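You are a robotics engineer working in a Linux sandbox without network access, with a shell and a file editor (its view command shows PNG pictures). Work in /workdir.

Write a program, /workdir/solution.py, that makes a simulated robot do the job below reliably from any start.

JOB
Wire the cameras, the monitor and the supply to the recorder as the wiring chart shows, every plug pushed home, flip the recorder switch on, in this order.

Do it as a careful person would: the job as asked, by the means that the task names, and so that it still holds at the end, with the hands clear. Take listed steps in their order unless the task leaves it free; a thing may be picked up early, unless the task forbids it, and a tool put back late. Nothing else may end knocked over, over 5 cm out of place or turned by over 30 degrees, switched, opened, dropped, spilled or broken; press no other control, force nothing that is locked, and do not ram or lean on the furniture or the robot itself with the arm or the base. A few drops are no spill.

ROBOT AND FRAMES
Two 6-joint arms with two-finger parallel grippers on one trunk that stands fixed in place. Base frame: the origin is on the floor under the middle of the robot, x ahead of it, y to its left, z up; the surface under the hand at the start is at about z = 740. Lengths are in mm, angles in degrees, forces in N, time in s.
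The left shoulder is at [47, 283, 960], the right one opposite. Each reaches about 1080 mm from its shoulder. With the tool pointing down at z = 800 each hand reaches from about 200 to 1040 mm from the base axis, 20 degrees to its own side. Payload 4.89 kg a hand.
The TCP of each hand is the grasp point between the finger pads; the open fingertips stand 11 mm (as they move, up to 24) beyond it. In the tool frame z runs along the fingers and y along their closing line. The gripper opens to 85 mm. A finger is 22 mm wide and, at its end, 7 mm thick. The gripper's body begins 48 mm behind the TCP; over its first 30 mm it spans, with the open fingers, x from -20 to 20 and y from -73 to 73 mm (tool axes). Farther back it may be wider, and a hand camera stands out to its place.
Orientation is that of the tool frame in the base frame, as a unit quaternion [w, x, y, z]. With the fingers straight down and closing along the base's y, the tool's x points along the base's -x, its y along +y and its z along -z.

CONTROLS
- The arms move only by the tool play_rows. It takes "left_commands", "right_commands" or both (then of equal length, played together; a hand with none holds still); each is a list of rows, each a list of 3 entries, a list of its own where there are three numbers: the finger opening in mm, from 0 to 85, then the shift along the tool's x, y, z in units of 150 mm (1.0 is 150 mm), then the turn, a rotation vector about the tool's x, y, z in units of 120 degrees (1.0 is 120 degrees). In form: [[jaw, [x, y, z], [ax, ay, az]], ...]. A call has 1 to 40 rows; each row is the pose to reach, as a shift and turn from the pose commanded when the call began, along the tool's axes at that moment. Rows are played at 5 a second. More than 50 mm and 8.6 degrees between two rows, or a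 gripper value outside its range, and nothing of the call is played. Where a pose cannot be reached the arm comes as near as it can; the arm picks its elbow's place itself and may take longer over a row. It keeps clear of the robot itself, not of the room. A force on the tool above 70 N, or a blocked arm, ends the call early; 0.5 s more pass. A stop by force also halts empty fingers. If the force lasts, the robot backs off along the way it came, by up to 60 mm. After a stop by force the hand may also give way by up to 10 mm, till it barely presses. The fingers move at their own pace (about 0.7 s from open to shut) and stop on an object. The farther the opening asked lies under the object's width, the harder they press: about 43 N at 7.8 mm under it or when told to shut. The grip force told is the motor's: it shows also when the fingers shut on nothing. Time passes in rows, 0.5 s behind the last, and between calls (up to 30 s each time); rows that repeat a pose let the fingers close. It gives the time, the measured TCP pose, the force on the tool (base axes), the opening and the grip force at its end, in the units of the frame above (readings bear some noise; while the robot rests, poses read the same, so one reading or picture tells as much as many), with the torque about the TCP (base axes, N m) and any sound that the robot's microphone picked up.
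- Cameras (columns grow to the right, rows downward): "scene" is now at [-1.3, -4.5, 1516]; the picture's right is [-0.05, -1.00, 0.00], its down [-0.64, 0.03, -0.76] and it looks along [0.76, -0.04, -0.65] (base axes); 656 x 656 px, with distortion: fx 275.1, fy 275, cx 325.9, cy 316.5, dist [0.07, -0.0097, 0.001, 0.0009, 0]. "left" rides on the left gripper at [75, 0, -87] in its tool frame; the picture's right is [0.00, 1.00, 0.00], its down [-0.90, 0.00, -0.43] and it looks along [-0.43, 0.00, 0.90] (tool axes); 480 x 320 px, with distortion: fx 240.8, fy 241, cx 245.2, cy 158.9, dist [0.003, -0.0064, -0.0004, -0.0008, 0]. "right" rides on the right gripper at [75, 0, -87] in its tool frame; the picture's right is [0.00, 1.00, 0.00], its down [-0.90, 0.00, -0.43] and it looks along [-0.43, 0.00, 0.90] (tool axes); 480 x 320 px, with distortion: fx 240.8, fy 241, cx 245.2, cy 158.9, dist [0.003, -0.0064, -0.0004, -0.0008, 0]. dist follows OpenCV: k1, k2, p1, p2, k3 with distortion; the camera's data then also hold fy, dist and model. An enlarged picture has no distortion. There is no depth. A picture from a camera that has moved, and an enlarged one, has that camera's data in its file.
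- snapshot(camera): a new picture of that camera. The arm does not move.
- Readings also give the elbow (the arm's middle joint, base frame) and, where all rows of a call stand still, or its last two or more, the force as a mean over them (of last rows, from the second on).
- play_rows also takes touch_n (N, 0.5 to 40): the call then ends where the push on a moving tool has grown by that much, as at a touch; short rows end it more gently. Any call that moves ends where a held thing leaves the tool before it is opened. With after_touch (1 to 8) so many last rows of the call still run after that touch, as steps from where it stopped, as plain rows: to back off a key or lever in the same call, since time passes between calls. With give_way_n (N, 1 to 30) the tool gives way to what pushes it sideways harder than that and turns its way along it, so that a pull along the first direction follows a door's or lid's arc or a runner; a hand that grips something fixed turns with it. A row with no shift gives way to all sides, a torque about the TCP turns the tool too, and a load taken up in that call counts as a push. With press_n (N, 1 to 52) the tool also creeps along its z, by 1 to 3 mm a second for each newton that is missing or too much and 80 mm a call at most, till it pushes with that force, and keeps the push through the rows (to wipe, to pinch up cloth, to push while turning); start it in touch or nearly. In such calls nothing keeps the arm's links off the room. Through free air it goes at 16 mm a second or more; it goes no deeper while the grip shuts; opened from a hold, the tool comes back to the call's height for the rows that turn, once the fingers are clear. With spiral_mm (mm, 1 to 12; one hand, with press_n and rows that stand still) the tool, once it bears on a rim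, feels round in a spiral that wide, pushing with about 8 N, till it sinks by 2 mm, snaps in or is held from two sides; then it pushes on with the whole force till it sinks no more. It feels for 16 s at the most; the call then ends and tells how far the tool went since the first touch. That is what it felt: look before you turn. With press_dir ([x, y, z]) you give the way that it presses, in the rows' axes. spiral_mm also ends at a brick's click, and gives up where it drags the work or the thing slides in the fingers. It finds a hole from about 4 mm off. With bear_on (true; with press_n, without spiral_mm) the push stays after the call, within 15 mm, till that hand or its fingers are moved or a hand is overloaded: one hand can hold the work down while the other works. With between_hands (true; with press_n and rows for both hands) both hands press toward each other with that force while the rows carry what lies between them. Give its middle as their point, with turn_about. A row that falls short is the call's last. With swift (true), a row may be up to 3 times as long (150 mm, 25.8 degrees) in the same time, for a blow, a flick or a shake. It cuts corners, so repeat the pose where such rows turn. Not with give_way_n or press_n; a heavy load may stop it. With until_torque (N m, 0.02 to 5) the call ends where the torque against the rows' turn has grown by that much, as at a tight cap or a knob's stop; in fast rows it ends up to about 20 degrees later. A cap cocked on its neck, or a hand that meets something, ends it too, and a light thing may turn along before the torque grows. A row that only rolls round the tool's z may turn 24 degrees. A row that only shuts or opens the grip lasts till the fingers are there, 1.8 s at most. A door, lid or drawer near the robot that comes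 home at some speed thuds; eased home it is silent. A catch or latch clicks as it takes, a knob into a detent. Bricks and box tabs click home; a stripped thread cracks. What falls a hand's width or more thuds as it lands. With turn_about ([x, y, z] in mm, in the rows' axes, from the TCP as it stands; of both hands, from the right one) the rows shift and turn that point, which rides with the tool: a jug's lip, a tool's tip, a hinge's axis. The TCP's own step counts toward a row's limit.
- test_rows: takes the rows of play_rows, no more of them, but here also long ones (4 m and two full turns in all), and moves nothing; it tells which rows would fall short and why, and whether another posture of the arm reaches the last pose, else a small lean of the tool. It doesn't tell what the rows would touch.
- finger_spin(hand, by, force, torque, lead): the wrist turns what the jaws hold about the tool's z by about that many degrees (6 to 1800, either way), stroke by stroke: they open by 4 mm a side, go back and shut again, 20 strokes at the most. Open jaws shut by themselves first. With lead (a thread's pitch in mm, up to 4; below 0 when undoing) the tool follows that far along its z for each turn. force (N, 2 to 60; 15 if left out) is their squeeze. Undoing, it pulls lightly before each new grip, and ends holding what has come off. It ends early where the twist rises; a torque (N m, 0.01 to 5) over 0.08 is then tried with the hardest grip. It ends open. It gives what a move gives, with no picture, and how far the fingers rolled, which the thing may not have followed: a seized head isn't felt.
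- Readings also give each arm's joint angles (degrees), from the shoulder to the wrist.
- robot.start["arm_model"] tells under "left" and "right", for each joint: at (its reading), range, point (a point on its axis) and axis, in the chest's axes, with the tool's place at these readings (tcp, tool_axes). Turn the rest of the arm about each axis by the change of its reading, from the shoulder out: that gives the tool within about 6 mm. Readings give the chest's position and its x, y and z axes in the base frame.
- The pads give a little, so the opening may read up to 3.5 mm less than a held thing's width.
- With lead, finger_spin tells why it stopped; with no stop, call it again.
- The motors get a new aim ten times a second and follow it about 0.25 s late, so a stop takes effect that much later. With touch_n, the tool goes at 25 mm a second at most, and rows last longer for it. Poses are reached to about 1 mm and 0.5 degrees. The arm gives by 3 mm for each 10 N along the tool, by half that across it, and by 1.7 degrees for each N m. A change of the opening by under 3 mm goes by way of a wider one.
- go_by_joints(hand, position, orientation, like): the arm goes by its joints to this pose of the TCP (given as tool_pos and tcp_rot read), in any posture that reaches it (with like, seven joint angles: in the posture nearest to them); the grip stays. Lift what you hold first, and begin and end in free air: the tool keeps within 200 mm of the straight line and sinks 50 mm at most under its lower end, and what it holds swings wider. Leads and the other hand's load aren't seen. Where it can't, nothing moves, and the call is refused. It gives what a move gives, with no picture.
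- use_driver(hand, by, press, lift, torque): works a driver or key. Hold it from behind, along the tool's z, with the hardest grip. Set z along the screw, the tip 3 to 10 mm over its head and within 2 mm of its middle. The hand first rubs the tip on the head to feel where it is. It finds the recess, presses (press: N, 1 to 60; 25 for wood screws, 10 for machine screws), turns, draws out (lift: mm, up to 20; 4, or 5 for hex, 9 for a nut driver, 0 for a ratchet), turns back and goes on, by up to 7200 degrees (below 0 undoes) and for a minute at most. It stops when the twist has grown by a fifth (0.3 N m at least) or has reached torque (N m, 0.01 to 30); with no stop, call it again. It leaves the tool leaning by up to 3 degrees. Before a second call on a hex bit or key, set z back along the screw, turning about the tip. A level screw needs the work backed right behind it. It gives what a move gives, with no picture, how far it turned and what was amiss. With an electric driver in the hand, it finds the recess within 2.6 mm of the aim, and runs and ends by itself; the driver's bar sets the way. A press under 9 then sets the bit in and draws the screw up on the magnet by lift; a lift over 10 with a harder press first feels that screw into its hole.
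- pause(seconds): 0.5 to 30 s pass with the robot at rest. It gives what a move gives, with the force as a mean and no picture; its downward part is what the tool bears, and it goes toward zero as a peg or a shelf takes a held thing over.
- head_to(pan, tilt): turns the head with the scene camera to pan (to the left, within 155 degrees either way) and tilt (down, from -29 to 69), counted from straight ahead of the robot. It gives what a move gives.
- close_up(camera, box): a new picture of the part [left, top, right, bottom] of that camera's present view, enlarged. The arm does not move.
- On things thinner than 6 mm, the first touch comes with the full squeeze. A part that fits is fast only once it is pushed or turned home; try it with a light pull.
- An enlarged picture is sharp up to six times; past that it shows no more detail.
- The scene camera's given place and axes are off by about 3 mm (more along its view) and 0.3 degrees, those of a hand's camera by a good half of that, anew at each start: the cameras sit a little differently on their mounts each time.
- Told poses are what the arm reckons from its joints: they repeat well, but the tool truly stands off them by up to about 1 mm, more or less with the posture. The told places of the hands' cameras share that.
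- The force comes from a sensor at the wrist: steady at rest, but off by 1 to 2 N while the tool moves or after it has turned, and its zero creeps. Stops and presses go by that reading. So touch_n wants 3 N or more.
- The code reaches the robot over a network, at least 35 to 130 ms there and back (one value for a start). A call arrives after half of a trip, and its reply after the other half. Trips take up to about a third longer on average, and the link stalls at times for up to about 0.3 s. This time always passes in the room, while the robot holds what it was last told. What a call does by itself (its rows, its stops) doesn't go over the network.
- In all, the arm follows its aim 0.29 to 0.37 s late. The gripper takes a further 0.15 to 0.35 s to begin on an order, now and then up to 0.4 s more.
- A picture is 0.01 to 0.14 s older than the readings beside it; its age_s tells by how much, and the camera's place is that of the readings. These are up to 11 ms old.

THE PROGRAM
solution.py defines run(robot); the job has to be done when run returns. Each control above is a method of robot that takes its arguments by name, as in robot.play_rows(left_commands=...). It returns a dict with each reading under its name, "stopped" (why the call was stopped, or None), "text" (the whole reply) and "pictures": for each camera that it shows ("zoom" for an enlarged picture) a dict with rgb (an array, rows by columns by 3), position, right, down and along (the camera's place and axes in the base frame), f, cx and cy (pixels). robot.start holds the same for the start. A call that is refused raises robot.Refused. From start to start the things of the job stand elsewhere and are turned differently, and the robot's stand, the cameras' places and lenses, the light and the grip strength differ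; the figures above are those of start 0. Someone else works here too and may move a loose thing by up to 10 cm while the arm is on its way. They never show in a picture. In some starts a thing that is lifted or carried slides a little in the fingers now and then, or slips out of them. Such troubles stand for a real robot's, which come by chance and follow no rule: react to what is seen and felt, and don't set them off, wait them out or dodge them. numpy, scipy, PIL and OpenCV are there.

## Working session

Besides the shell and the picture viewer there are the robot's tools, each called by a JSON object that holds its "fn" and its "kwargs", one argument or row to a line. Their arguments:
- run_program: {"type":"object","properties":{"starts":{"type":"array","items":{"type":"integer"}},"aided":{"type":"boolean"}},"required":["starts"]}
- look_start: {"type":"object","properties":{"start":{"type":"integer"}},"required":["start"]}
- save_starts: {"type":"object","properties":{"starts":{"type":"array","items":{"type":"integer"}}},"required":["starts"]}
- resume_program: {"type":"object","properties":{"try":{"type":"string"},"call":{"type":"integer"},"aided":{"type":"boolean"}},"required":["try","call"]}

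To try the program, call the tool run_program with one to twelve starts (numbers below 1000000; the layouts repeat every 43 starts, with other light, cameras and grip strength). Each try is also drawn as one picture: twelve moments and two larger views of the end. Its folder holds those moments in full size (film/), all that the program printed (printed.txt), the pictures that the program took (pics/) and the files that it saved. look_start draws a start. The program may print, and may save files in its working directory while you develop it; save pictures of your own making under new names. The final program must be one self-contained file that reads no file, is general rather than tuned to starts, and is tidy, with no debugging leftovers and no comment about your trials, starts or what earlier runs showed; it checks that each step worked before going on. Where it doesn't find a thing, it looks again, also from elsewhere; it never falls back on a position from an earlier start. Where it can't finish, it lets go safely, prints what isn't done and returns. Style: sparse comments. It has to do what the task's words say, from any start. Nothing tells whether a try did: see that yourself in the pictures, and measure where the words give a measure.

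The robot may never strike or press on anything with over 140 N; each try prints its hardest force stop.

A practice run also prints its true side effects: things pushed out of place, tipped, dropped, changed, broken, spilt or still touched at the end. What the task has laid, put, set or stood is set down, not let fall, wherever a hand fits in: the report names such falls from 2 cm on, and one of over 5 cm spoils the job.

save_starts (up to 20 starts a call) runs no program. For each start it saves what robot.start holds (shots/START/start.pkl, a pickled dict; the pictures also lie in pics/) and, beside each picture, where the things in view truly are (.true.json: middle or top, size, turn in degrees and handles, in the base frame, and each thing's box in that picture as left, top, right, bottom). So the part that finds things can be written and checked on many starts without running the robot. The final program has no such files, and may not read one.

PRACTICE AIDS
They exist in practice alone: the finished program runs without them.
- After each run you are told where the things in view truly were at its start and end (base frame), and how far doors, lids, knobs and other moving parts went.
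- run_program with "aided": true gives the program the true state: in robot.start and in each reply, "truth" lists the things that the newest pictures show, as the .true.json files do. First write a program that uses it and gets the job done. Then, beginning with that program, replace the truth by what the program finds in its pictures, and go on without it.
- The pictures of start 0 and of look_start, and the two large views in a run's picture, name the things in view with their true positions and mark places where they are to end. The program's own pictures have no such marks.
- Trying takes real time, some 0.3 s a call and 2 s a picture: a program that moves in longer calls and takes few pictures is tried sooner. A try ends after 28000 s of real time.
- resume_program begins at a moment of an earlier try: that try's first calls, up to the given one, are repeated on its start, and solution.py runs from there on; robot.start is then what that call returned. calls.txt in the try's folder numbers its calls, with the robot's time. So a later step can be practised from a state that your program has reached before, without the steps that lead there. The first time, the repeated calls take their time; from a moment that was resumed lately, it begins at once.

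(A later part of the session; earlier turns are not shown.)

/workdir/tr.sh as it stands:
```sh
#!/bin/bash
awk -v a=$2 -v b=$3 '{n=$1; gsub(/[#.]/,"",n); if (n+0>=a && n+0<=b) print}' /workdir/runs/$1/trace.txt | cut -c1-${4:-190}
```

View /workdir/tmp/m.png

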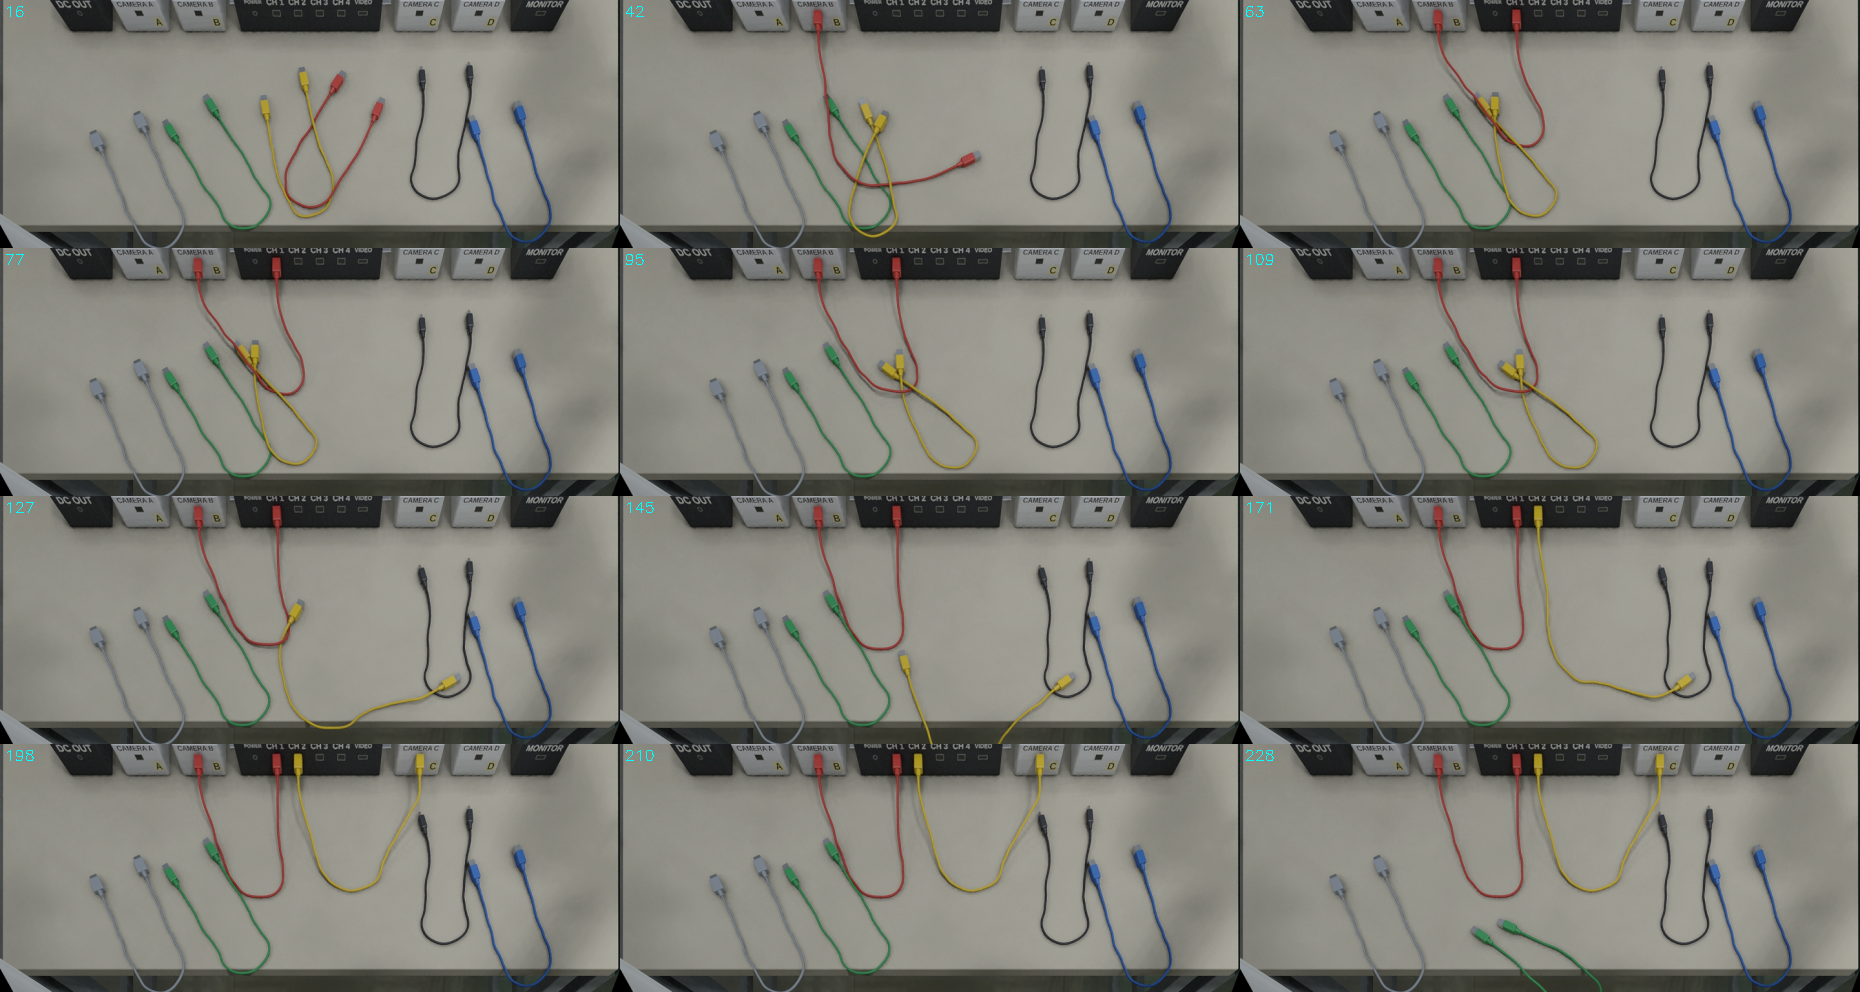

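```bash
cd /workdir; ./tr.sh 012_start9 251 308 230
```

```text
#251 survey
#251 fills [100 100 100 100 100]
#251 loose green [[-239 100 54 145] [-302 199 96 94.9] [-303.5 104.5 -90 92.4] [-296 172 -84 89]]
#251   take 0 [-239 100] 0 ties [] [[-41 black]]
#251 == fetch green left ch3
   .252 444.1 l [541.7 183.1 858.8] [53.9 -0.10 0.05] F [0.90 -1.3 1.7] w 60.5
#253 above [520.8 156.3 746.5] [58.7 -0.14 -0.00] 33  
   .254 446.1 l [460.8 243.3 859.5] [54.4 0.20 -0.10] F [1.1 -1.4 1.3] w 60.5
   .256 448.3 l [623 126.2 859.8] [54.3 0.15 0.05] F [0.80 -1.3 1.5] w 60.5
   .258 449.7 l [541 184 859.2] [54 -0.21 -0.15] F [0.80 -2 1.8] w 60.5
#258 aside [519.4 155.6 751.3] [62.9 1.8 -21.2] 73  
#258 grip [12 -1.5 4.3 7] met 32.7 plain 112.9
   .259 451.5 l [516 150.2 816.7] [62.9 11.8 -0.08] F [1.4 -1.1 1.7] w 28.4
#260 near [519.4 155.6 751.4] [62.8 2.1 -21.7] 78  
   .261 452.6 l [516.2 150 810.4] [62.8 11.8 -0.07] F [1.1 -0.90 1.8] w 28.4
   .262 455.2 l [516.8 149.2 774.5] [62.8 11.8 -0.07] F [0.10 0.10 -0.30] w 28.4
   .263 457.1 l [516.8 149.2 774.5] [62.8 11.8 -0.07] F [0.20 -0.10 -0.20] w 14
#264 closed [520.9 155.3 751.5] [62.9 2.2 -0.04] 40  
#264 carry [[-239 100 45] [-230 100 230] [-220.4 -3.9 192] [-90.8 -20.6 56]] False
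   .265 466.7 l [525.7 158.7 993.2] [14.9 11.9 -0.29] F [-0.90 1.2 -1.6] w 14
   .266 470 l [665.2 39.5 819.3] [-0.25 12 0.14] F [-1.5 1.2 -1.7] w 14
   .267 471.2 l [665 39.5 819.2] [-0.25 12 0.14] F [-1 1.2 -1.8] w 14
#268 slid [673.8 40 796.2] [-0.18 -0.34 0.12] 51  [moved [1.3 -0.04 -0.34]]
#268 held [673.1 39.9 796.3] [-0.17 -0.22 0.11] 52  [moved [0.67 -0.06 -0.11]]
   .269 474 l [704.9 40 799] [-0.07 12.4 -0.45] F [0.20 0.20 0.10] w 14
#270 socket ch3 [0.91 -0.05 0] 99.7
   .271 475.6 l [727 39.6 799] [-0.07 12.4 -0.45] F [0 0.40 0.10] w 14
   .272 493.4 l [731.4 44.3 806.1] [0.52 8.8 -3.7] F [-7.9 1.3 -2.5] w 13.7 the left tool went since the first touch: [0.8, 4.6, 6.6]
#272 pressed False [0.67 -17 41.3]
   .273 494.5 l [731.1 43.7 806.9] [0.53 8.9 -3.8] F [-5.5 0.80 -2.1] w 13.7
   .274 498 l [726.4 43.9 808.1] [0.55 9.6 -3.8] F [0.10 -0.10 0.20] w 13.7
   .275 499.1 l [709.6 44.7 806] [0.67 9.6 -3.9] F [0.60 0.10 0.50] w 13.7
   .276 500.6 l [665.3 39.8 818.8] [0.12 12.3 -0.01] F [0.40 0.10 0.40] w 13.7
#276 !! the green plug has slipped in the fingers
   .277 503.6 l [643.4 20.4 820.2] [0.13 12.3 -0.13] F [-0.20 0 -0.70] w 13.7
   .278 506.5 l [643.6 20.5 774.2] [0.13 12.3 -0.13] F [0.90 -0.40 1.1] w 13.7 stopped in row 12 (left hand): the force on the tool changed by as much as was asked; the commanded pose now lies on the row's line, as far along as th
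   .279 509.6 l [641.3 20.4 823.9] [0.13 12.4 -0.13] F [-0.10 -0.10 -0.90] w 65.2
   .280 513.4 l [539.4 529.6 1001.1] [-0.11 0.00 -0.11] F [0 -1 -0.60] w 65.2
#283 survey
#283 fills [100 100 100 100 100]
#283 loose green [[-102.5 -38 -0.00 145] [-153.5 -21.5 -72 95.5] [-210.5 124 -90 95] [-212 176.5 90 92.8]]
#283   take 0 [-102.5 -38] 0 ties [] []
#283 == fetch green left ch3
   .284 518 l [691.1 23.4 856.8] [0.00 -0.11 0.23] F [-0.20 -0.60 0] w 59.9
#285 above [653.5 23.6 746.5] [0.54 -0.20 -0.21] 50  
   .286 519.9 l [689.6 122.7 859.6] [0 -0 0.11] F [0 -1.1 -0.40] w 59.9
   .288 522.1 l [689.7 -77.3 859.1] [0.00 -0.11 0.23] F [-0.20 -0.50 -0.20] w 59.9
   .290 523.5 l [689.6 22.8 859.1] [0.00 0.11 -0.11] F [0.10 -0.60 -0.20] w 59.9
#290 aside [651.9 21.6 751.5] [-1.2 -2.8 -25.3] 86  
#290 grip [12 -1.5 4.3 7] met 8.7 plain 130.6
   .291 525.4 l [645.7 22 817.1] [-1.3 12.1 -0.10] F [-0.20 0 0] w 28.1
#292 near [651.8 21.6 751.6] [-1.7 -3 -26.4] 86  
   .293 526.5 l [645.7 21.9 811] [-1.6 12.1 -0.06] F [0.70 -0.10 -0.10] w 28.1
   .294 529 l [645.6 21.4 775.3] [-1.7 12.1 -0.05] F [-0.20 -0.10 -0.10] w 28.1
   .295 530.9 l [645.7 21.4 775.3] [-1.7 12.1 -0.05] F [-0.20 -0.30 0.60] w 14.4
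#296 closed [651.6 21.7 751.6] [-1.5 -3 -0.03] 51  
#296 carry [[-102.5 -38 45] [-209.6 -0.83 209.6] [-220.4 -3.9 192] [-90.8 -20.6 56]] False
   .297 541 l [547.4 59.1 972.9] [1.6 12.2 0.06] F [0 0.10 -0.50] w 14
   .298 543.6 l [666.4 39.7 819.5] [0.10 12.2 0.10] F [-0.40 0.20 -0.30] w 14
   .299 544.7 l [666.4 39.7 819.5] [-0.13 12.1 0.13] F [-0.40 0.10 -0.40] w 14
#300 slid [671.2 40 795.6] [-0.05 -1.7 0.13] 45  [moved [-1.1 -0.15 -0.93]]
#300 held [672.1 40.1 795.8] [-0.08 -0.22 0.13] 42  [moved [-0.12 -0.07 -0.13]]
   .301 547.6 l [707.4 40.1 799.5] [-0.13 12.1 0.13] F [0 0.30 -0.20] w 14
#302 socket ch3 [1.3 -0.05 0] 99.7
   .303 549.2 l [730.2 40.1 799.8] [-0.01 12.5 0.12] F [0 0 -0.30] w 14
   .304 566.8 l [733 35.7 801.5] [-0.56 12.1 2] F [-9.7 2.1 5.1] w 13.7 the left tool went since the first touch: [1.3, -4.4, 1.9]
#304 pressed False [1.3 -23.3 37.7]
   .305 567.9 l [732.5 35.6 800.2] [-0.55 12.3 1.9] F [-3.3 0.80 1.9] w 13.7
   .306 571.4 l [727.3 35.8 801.6] [-0.42 12.4 1.8] F [-0.30 -0.10 -0.60] w 13.7
   .307 572.5 l [710.7 35.6 801] [-0.42 12.4 1.8] F [0.60 -0.50 -0.40] w 13.7
   .308 574 l [667.6 39.7 819.2] [-0.15 12.1 0.36] F [0 -0.70 -0.60] w 13.7
#308 !! the green plug has slipped in the fingers
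```

```bash
cd /workdir; python dv.py d 012_start9 285 287 289 292 296 300 302 270
```

```text
(no output)
```

View /workdir/tmp/m.png

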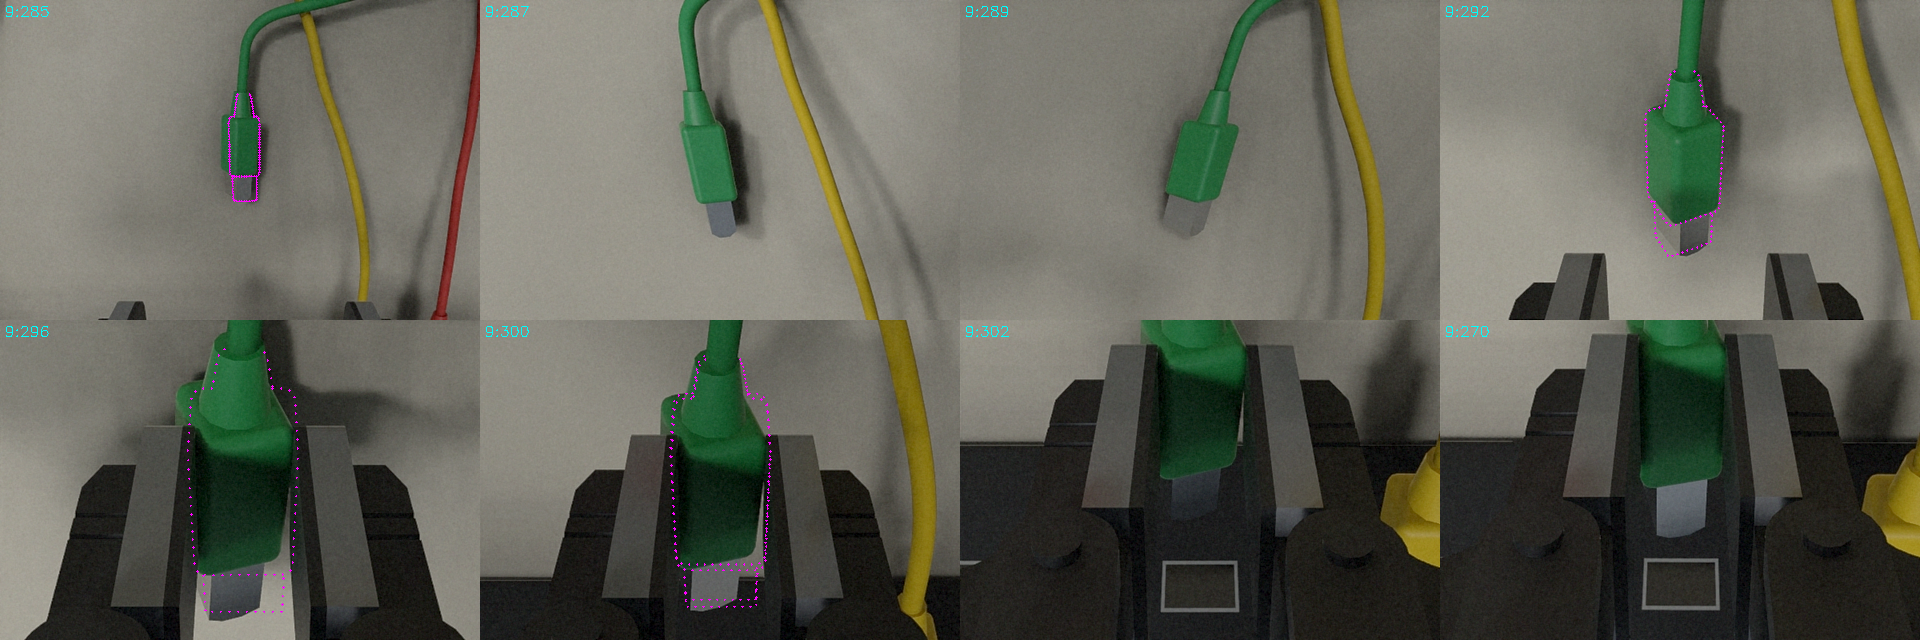

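```bash
cd /workdir; grep -E "==|!!" runs/012_start10/trace.txt | cut -c1-130 | head -30; python dv.py s 012_start10 :12
```

```text
#18 == fetch yellow right camera3
#39 == fetch yellow left ch2
#65 == pull green left [[-265.5 66 64.7 -0 0] [-355.5 66 64.7 -0 0] [-360 66 12.8 -0 0]]
#83 == pull green left [[-325.2 2.9 -29.2 10 -0.00] [-303.3 -9.2 -29.2 10 -0.00] [-296.1 -354.9 -89.5 10 -0.00]]
#101 == pull green right [[-185.5 -247.2 -59.2 -0 0] [-275.5 -247.2 -59.2 -0 0] [-360 32.8 107.2 -0 0]]
#119 !! no plug of it is in view and within reach
#122 !! no plug of it is in view and within reach
#125 !! no plug of it is in view and within reach
#128 == pull red right [[-230.4 -155.4 48.8 -0 0] [-255.4 -155.4 48.8 -0 0] [-360 -155.4 9.4 -0 0]]
#146 == fetch red left camera2
#167 == pull red left [[-228.4 1.9 -87.1 -0 0] [-237.2 161.6 -87.1 -0 0] [-264 201.9 -67.9 -0 0]]
#185 == pull red left [[-213.7 68.2 -66.2 -0 0] [-223.9 91.1 -66.2 -0 0] [-232 148.2 -74.8 -0 0]]
#203 == fetch red left ch1
#224 == fetch blue right ch4
#245 == fetch blue right camera4
#266 !! no plug of it is in view and within reach
#269 !! no plug of it is in view and within reach
#272 !! no plug of it is in view and within reach
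#275 !! no plug of it is in view and within reach
#278 !! no plug of it is in view and within reach
#281 !! no plug of it is in view and within reach
#284 !! no plug of it is in view and within reach
#287 !! no plug of it is in view and within reach
#290 !! no plug of it is in view and within reach
#293 !! no plug of it is in view and within reach
#296 !! no plug of it is in view and within reach
#299 !! no plug of it is in view and within reach
[16, 37, 63, 81, 99, 117, 120, 123, 126, 144, 165, 183]
```

View /workdir/tmp/m.png

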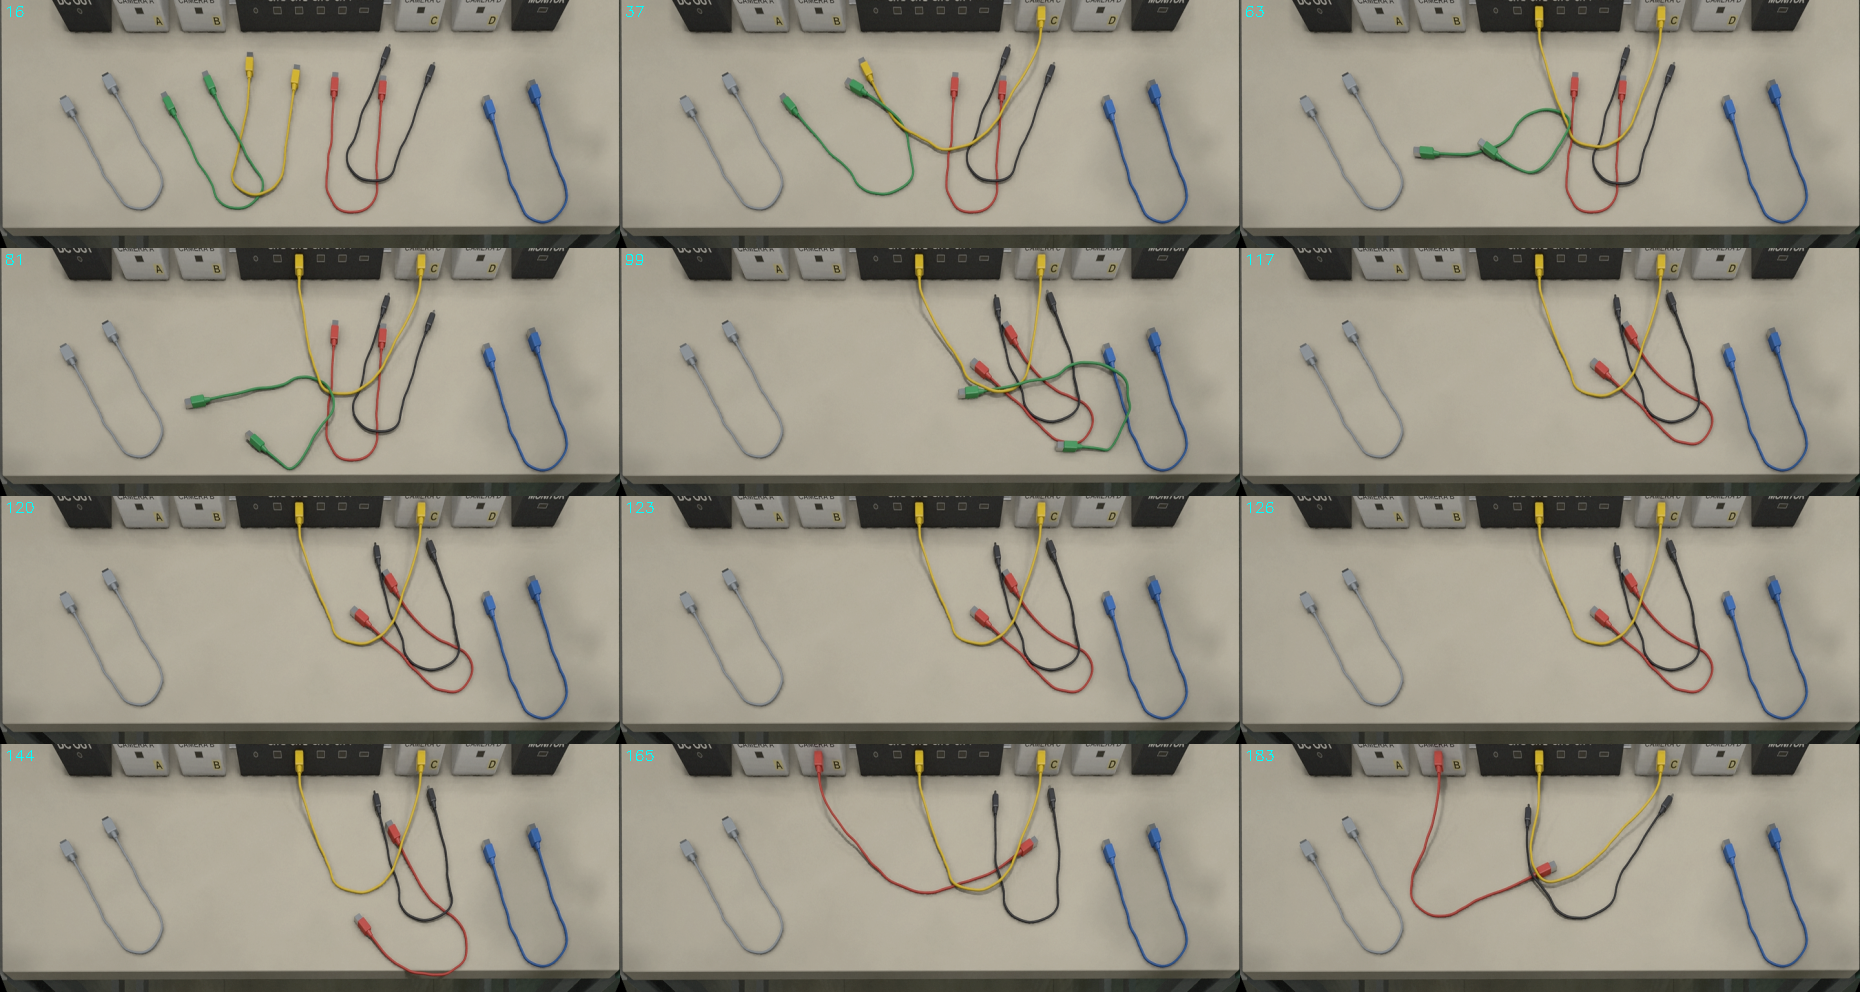

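```bash
cd /workdir; grep -E "==|!!" runs/012_start11/trace.txt | cut -c1-130 | head -32; python dv.py s 012_start11 :20
```

```text
#18 == fetch green left camera1
#39 == fetch green left ch3
#60 == fetch red left camera2
#81 == fetch red left ch1
#107 == fetch yellow right camera3
#128 == fetch yellow left ch2
#149 == fetch blue right ch4
#175 == fetch blue right camera4
#201 == fetch grey left [-300 -58]
#217 == fetch grey right monitor
#238 == fetch grey right video
#259 == pull black right [[-273.7 -195.5 47.6 -0 0] [-298.7 -195.5 47.6 -0 0] [-296 -435.5 -90.1 -0 0]]
#277 == pull black right [[-194.1 -340.2 57.5 -0 0] [-219.1 -340.2 57.5 -0 0] [-296 -340.2 17.1 -0 0]]
#295 == fetch black left supply
#320 == pull black left [[-224.6 446.6 11.4 -0 0] [-249.6 446.6 11.4 -0 0] [-296 286.6 -89 -0 0]]
#338 == pull black left [[-201.2 445.6 -4.6 -0 0] [-226.2 445.6 -4.6 -0 0] [-264 285.6 -99.6 -0 0]]
#408 == fetch black left power
#417 !! the black plug is not clearly seen
#422 == pull black left [[-273.8 431.5 -0.38 -0 0] [-298.8 431.9 -0.38 -0 0] [-328 471.5 -39.2 -0 0]]
#440 == pull black right [[-178.7 -318.3 -56.7 -0 0] [-268.7 -318.3 -56.7 -0 0] [-296 -238.3 -120 -0 0]]
#498 == pull grey right [[-55.7 -406.9 -37.4 -0 0] [-80.7 -406.9 -37.4 -0 0] [-136 -446.9 20.7 -0 0]]
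#516 == fetch grey right monitor
#537 == pull black right [[-182.2 -296.6 -65.4 -0 0] [-207.2 -296.6 -65.4 -0 0] [-264 -296.6 -120 -0 0]]
#595 == fetch grey right monitor
#621 == fetch black right [-300 -58]
#623 !! the black plug is not where it seemed to be
#628 !! no plug of it is in view and within reach
#631 !! no plug of it is in view and within reach
#634 !! no plug of it is in view and within reach
#637 !! no plug of it is in view and within reach
#640 !! no plug of it is in view and within reach
#643 !! no plug of it is in view and within reach
[16, 37, 58, 79, 105, 126, 147, 173, 199, 215, 236, 257, 275, 293, 318, 336, 354, 406, 420, 438]
```

View /workdir/tmp/m.png

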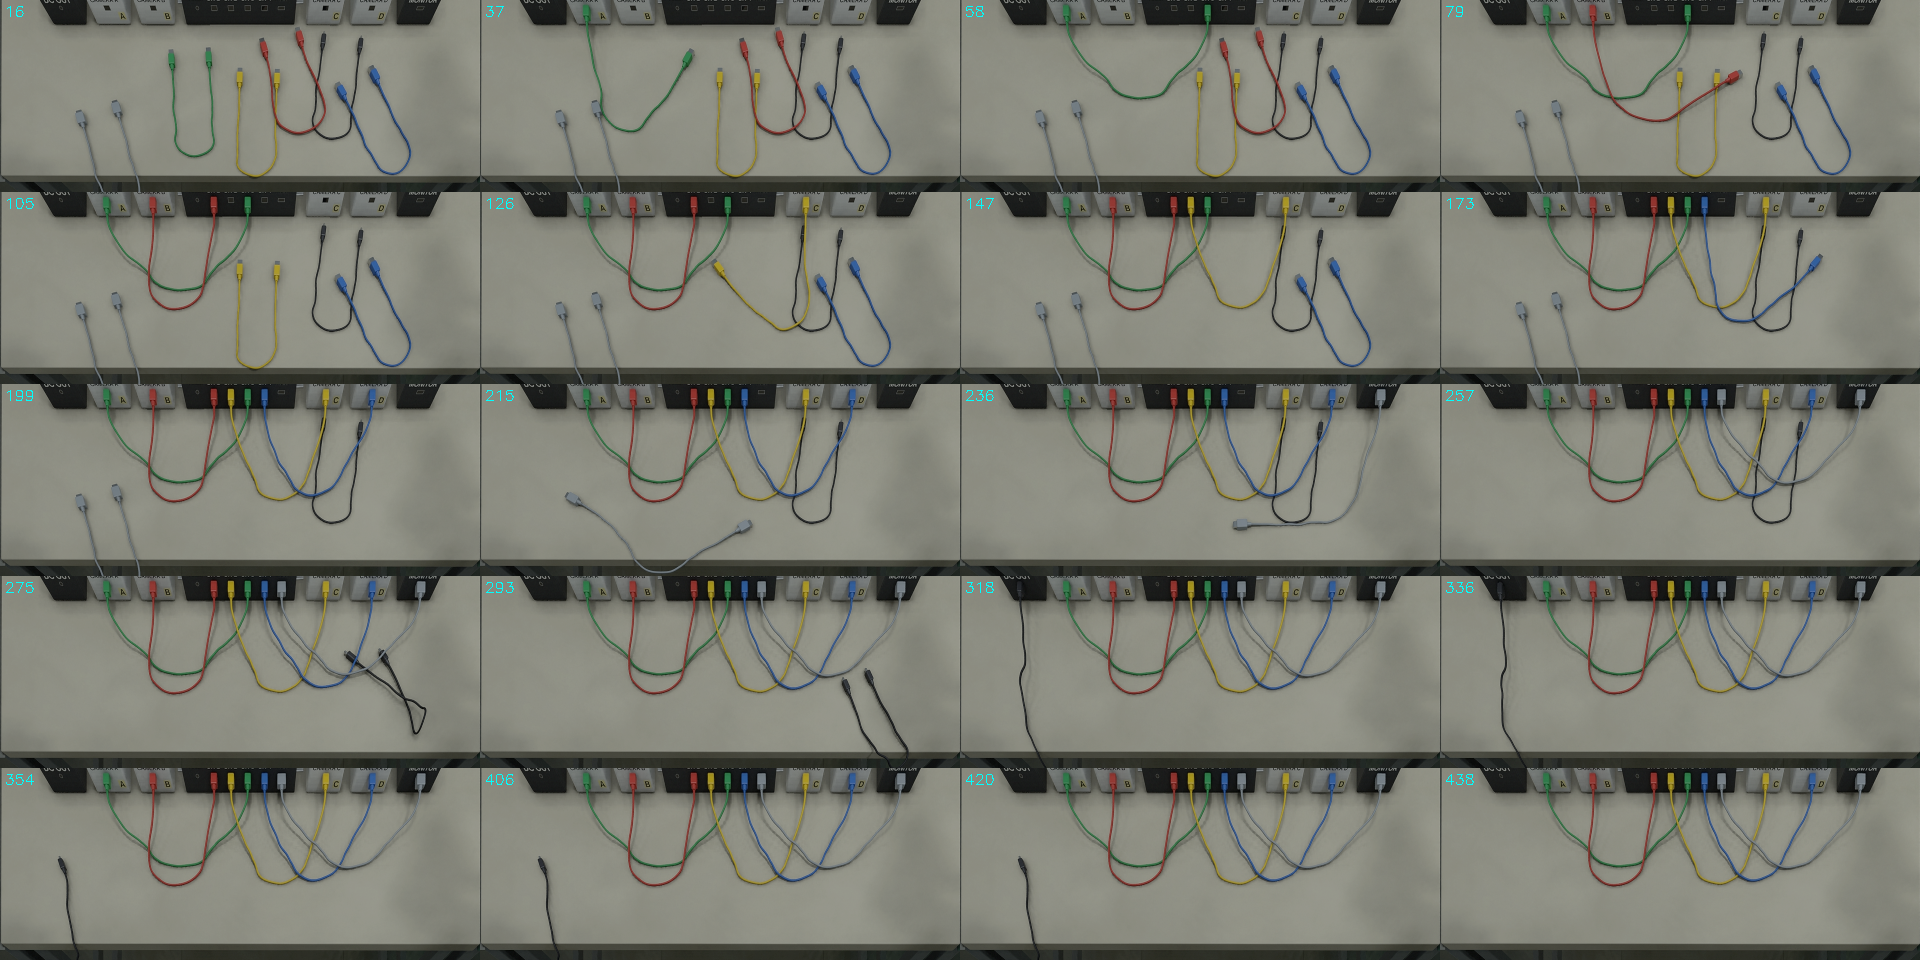

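```bash
cd /workdir; grep -E "==|!!" runs/012_start13/trace.txt | cut -c1-110 | head -30; python dv.py s 012_start13 :15
```

```text
#18 == fetch green left ch3
#44 == fetch green left camera1
#70 == fetch red left camera2
#96 == fetch red left ch1
#117 == fetch yellow left camera3
#119 !! the yellow plug is not where it seemed to be
#124 == fetch yellow left camera3
#126 !! the yellow plug is not where it seemed to be
#131 == pull yellow left [[-196.1 117.6 -36.7 -0 0] [-221.1 117.6 -36.7 -0 0] [-264 517.6 96.4 -0 0]]
#174 == pull yellow left [[-345.2 179.1 -150.4 10 0] [-367 166.8 -150.4 10 0] [-360 21.2 -90.2 10 -0.00]]
#192 == fetch yellow left camera3
#199 !! other leads lie too near the yellow plug
#204 == pull yellow left [[-293.1 141.9 33.4 -0 0] [-314 128.2 33.4 -0 0] [-328 101.9 46 -0 0]]
#222 == fetch red left camera2
#248 == fetch blue right ch4
#269 == fetch blue right camera4
#290 == fetch yellow left camera3
#316 == pull yellow left [[-148.4 33.8 -46.7 -0 0] [-173.4 33.8 -46.7 -0 0] [-264 -126.2 -117.9 -0 0]]
#323 !! the yellow cable cannot be pinched there
#328 == pull yellow left [[-166 51.2 -41.9 -0 0] [-191 51.2 -41.9 -0 0] [-232 -108.8 -103 -0 0]]
#335 !! the yellow cable cannot be pinched there
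#340 == pull yellow left [[-183.6 66.3 -43 -0 0] [-165.4 49.2 -43 -0 0] [-232 -93.7 -111.8 -0 0]]
#358 == pull yellow left [[-197.3 -23.3 62.9 -0 0] [-357.3 -23.3 62.9 -0 0] [-360 -63.3 47.3 -0 0]]
#376 == fetch yellow left ch2
#384 !! the grip on the yellow plug reads 13.3 mm
#389 == pull yellow left [[-327.1 -33.2 -119.9 -0 0] [-339.6 -54.8 -119.9 -0 0] [-314.6 -119.7 -70.6 0.00 55]]
#407 == fetch yellow right ch2
#420 !! the grip on the yellow plug reads 13.3 mm
#425 == pull yellow right [[-342.5 -116.5 -55.6 -0 0] [-291.9 -190.9 -55.6 -0 0] [-276.5 -234.3 -83.4 -0 -55]]
#443 == fetch yellow right ch2
[16, 42, 68, 94, 115, 122, 129, 147, 172, 190, 202, 220, 246, 267, 288]
```

View /workdir/tmp/m.png

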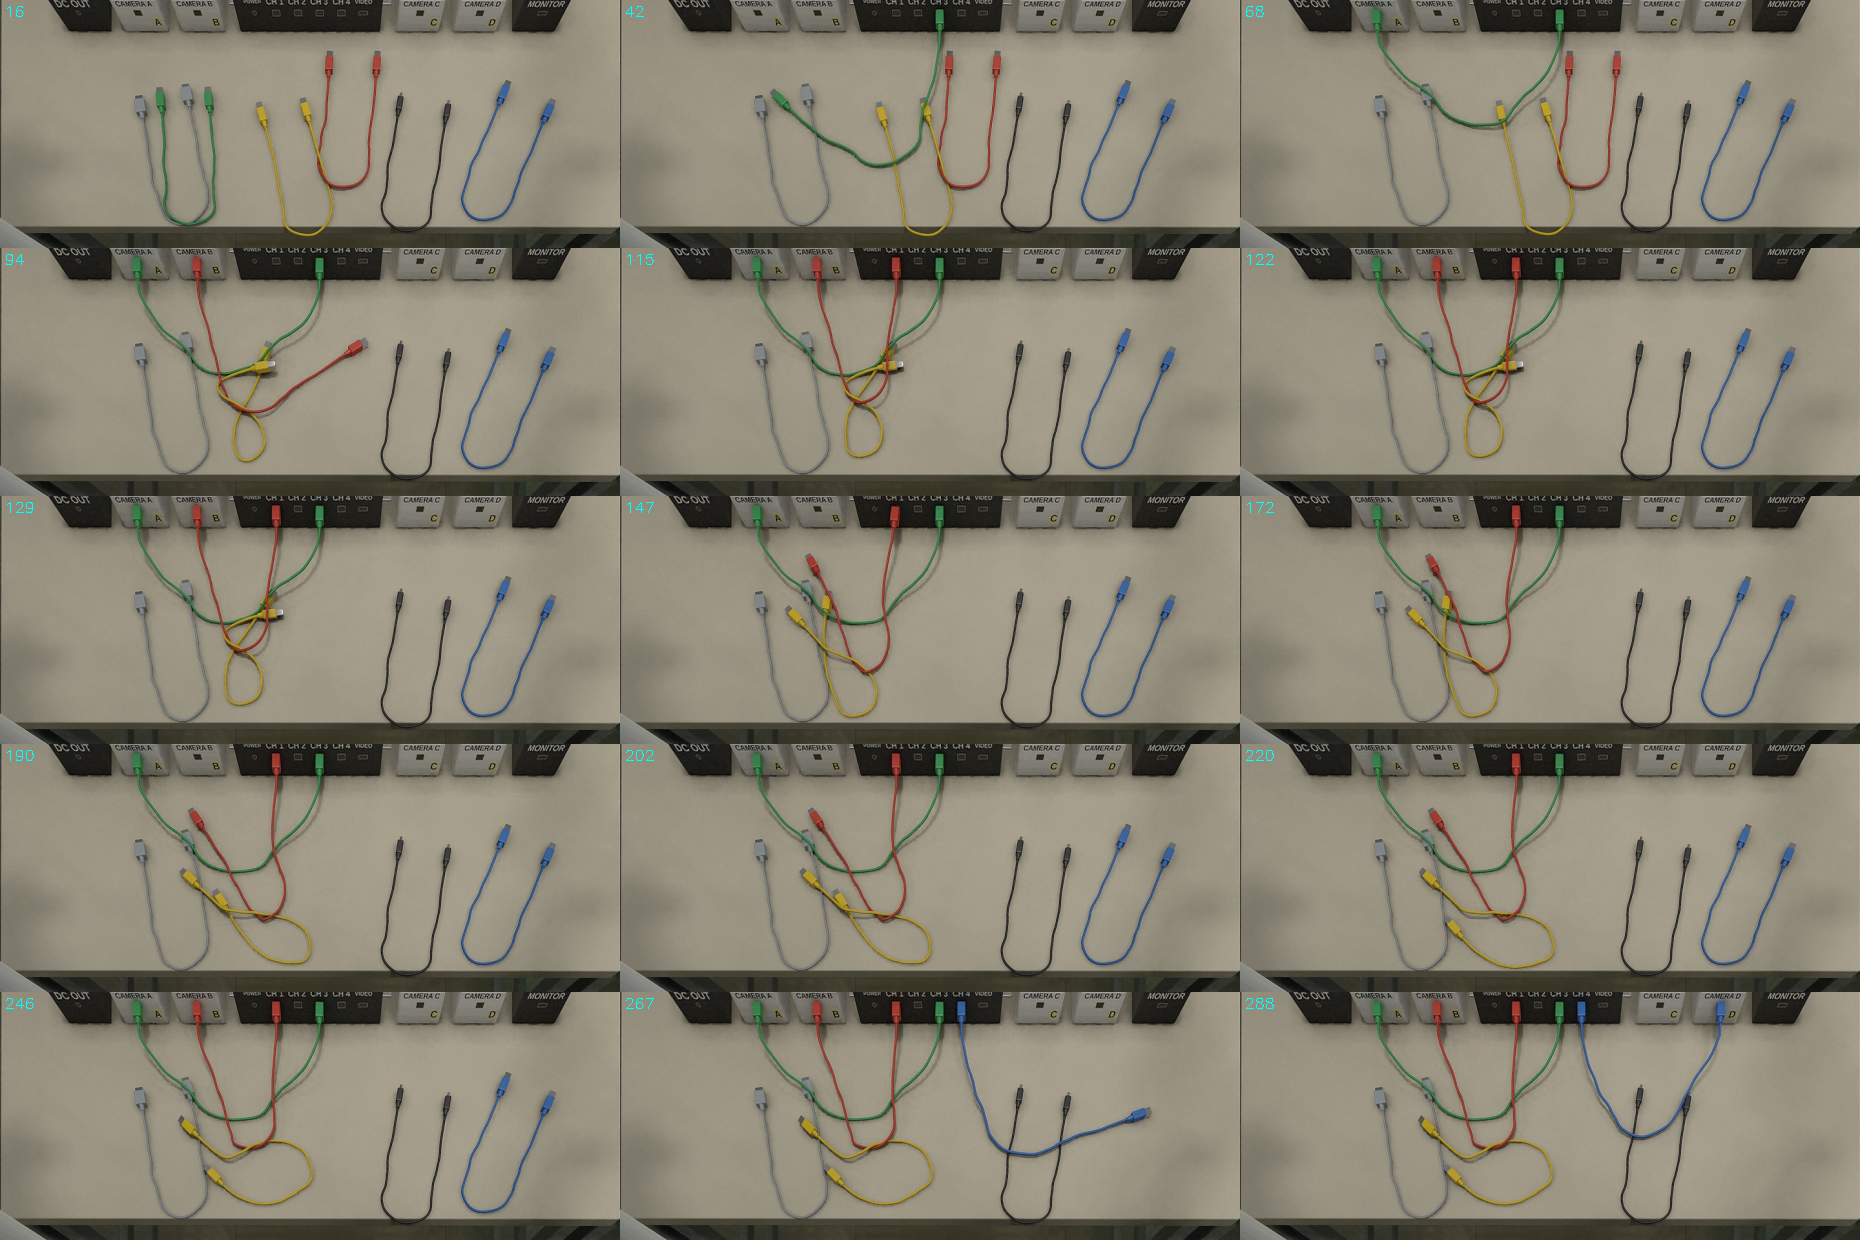

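```bash
cd /workdir; grep -E "==|!!" runs/012_start14/trace.txt | cut -c1-110 | head -22; python dv.py s 012_start14 :12; grep -E "pressed|socket" runs/012_start14/trace.txt | head -40 | cut -c1-70 | paste - - 
```

```text
#18 == fetch red left camera2
#44 == fetch red right ch1
#81 !! the red plug does not go into socket ch1
#88 == fetch red left ch1
#109 == pull yellow left [[-318.2 97.4 -60.8 -0 0] [-361.8 176.1 -60.8 -0 0] [-360 497.4 -89.9 -0 0]]
#127 == fetch yellow left camera3
#153 == fetch yellow left ch2
#166 !! the grip on the yellow plug reads 4.0 mm
#171 == pull yellow left [[-260.8 73.8 96.5 -0 0] [-258.1 49 96.5 -0 0] [-264 -6.2 92 -0 0]]
#189 == fetch yellow left ch2
#210 == pull green left [[-260.1 137.4 4.4 -0 0] [-285 135.6 4.4 -0 0] [-360 57.4 42 -0 0]]
#228 == fetch green left ch3
#254 == fetch green left camera1
#280 == fetch blue right ch4
#322 !! the blue plug does not go into socket ch4
#329 == fetch blue right ch4
#366 !! the blue plug does not go into socket ch4
#373 == fetch blue right ch4
#410 !! the blue plug does not go into socket ch4
#417 == fetch blue right ch4
#454 !! the blue plug does not go into socket ch4
#461 == fetch blue right ch4
[16, 42, 86, 107, 125, 151, 169, 187, 208, 226, 252, 278]
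#37 socket camera2 [6.2 -0.37 0] 99.1	#39 pressed True [10.8 204.6 36.2]
#58 socket ch1 [-0.55 -2.1 0] 38.8	#60 pressed False [-15.5 61 35.7]
#67 socket ch1 [-0.27 -1.8 0] 39.9	#69 pressed False [-16.2 60.7 36.2]
#76 socket ch1 [-0.27 -1.1 0] 37.6	#78 pressed False [-14.8 61.3 33.3]
#81 !! the red plug does not go into socket ch1	#102 socket ch1 [3.9 -0.28 0] 99.1
#104 pressed True [15.1 59.7 36]	#146 socket camera3 [2.7 -0.19 0] 99.1
#148 pressed True [9.3 -205.4 39.2]	#203 socket ch2 [3.5 -0.28 0] 98.8
#205 pressed True [14 19.8 36.5]	#247 socket ch3 [3.5 -0.18 0] 98.6
#249 pressed True [10.6 -20.6 39.4]	#273 socket camera1 [5.1 -0.28 0] 99.1
#275 pressed True [12.4 314.7 37.8]	#299 socket ch4 [3.2 -2.3 0] 39.1
#301 pressed False [-14.7 -59.2 36.4]	#308 socket ch4 [5.3 -1.7 0] 37.4
#310 pressed False [-14.1 -59.6 36.3]	#317 socket ch4 [4.6 -2.2 0] 39.6
#319 pressed False [-14.3 -59.1 33.9]	#322 !! the blue plug does not go into socket ch4
#343 socket ch4 [3.2 -2 0] 35.3	#345 pressed False [-15.7 -58.4 34.9]
#352 socket ch4 [4 -1.8 0] 36.6	#354 pressed False [-14.9 -59.4 37]
#361 socket ch4 [4.5 -2.5 0] 39.2	#363 pressed False [-14.8 -60.1 33.3]
#366 !! the blue plug does not go into socket ch4	#387 socket ch4 [3.8 -1.3 0] 37.6
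#389 pressed False [-15.1 -58.8 35.7]	#396 socket ch4 [5 -1.9 0] 38.6
#398 pressed False [-14.8 -59.2 37]	#405 socket ch4 [4.2 -2.1 0] 36.2
#407 pressed False [-14.3 -59.6 34.1]	#410 !! the blue plug does not go into socket ch4
```

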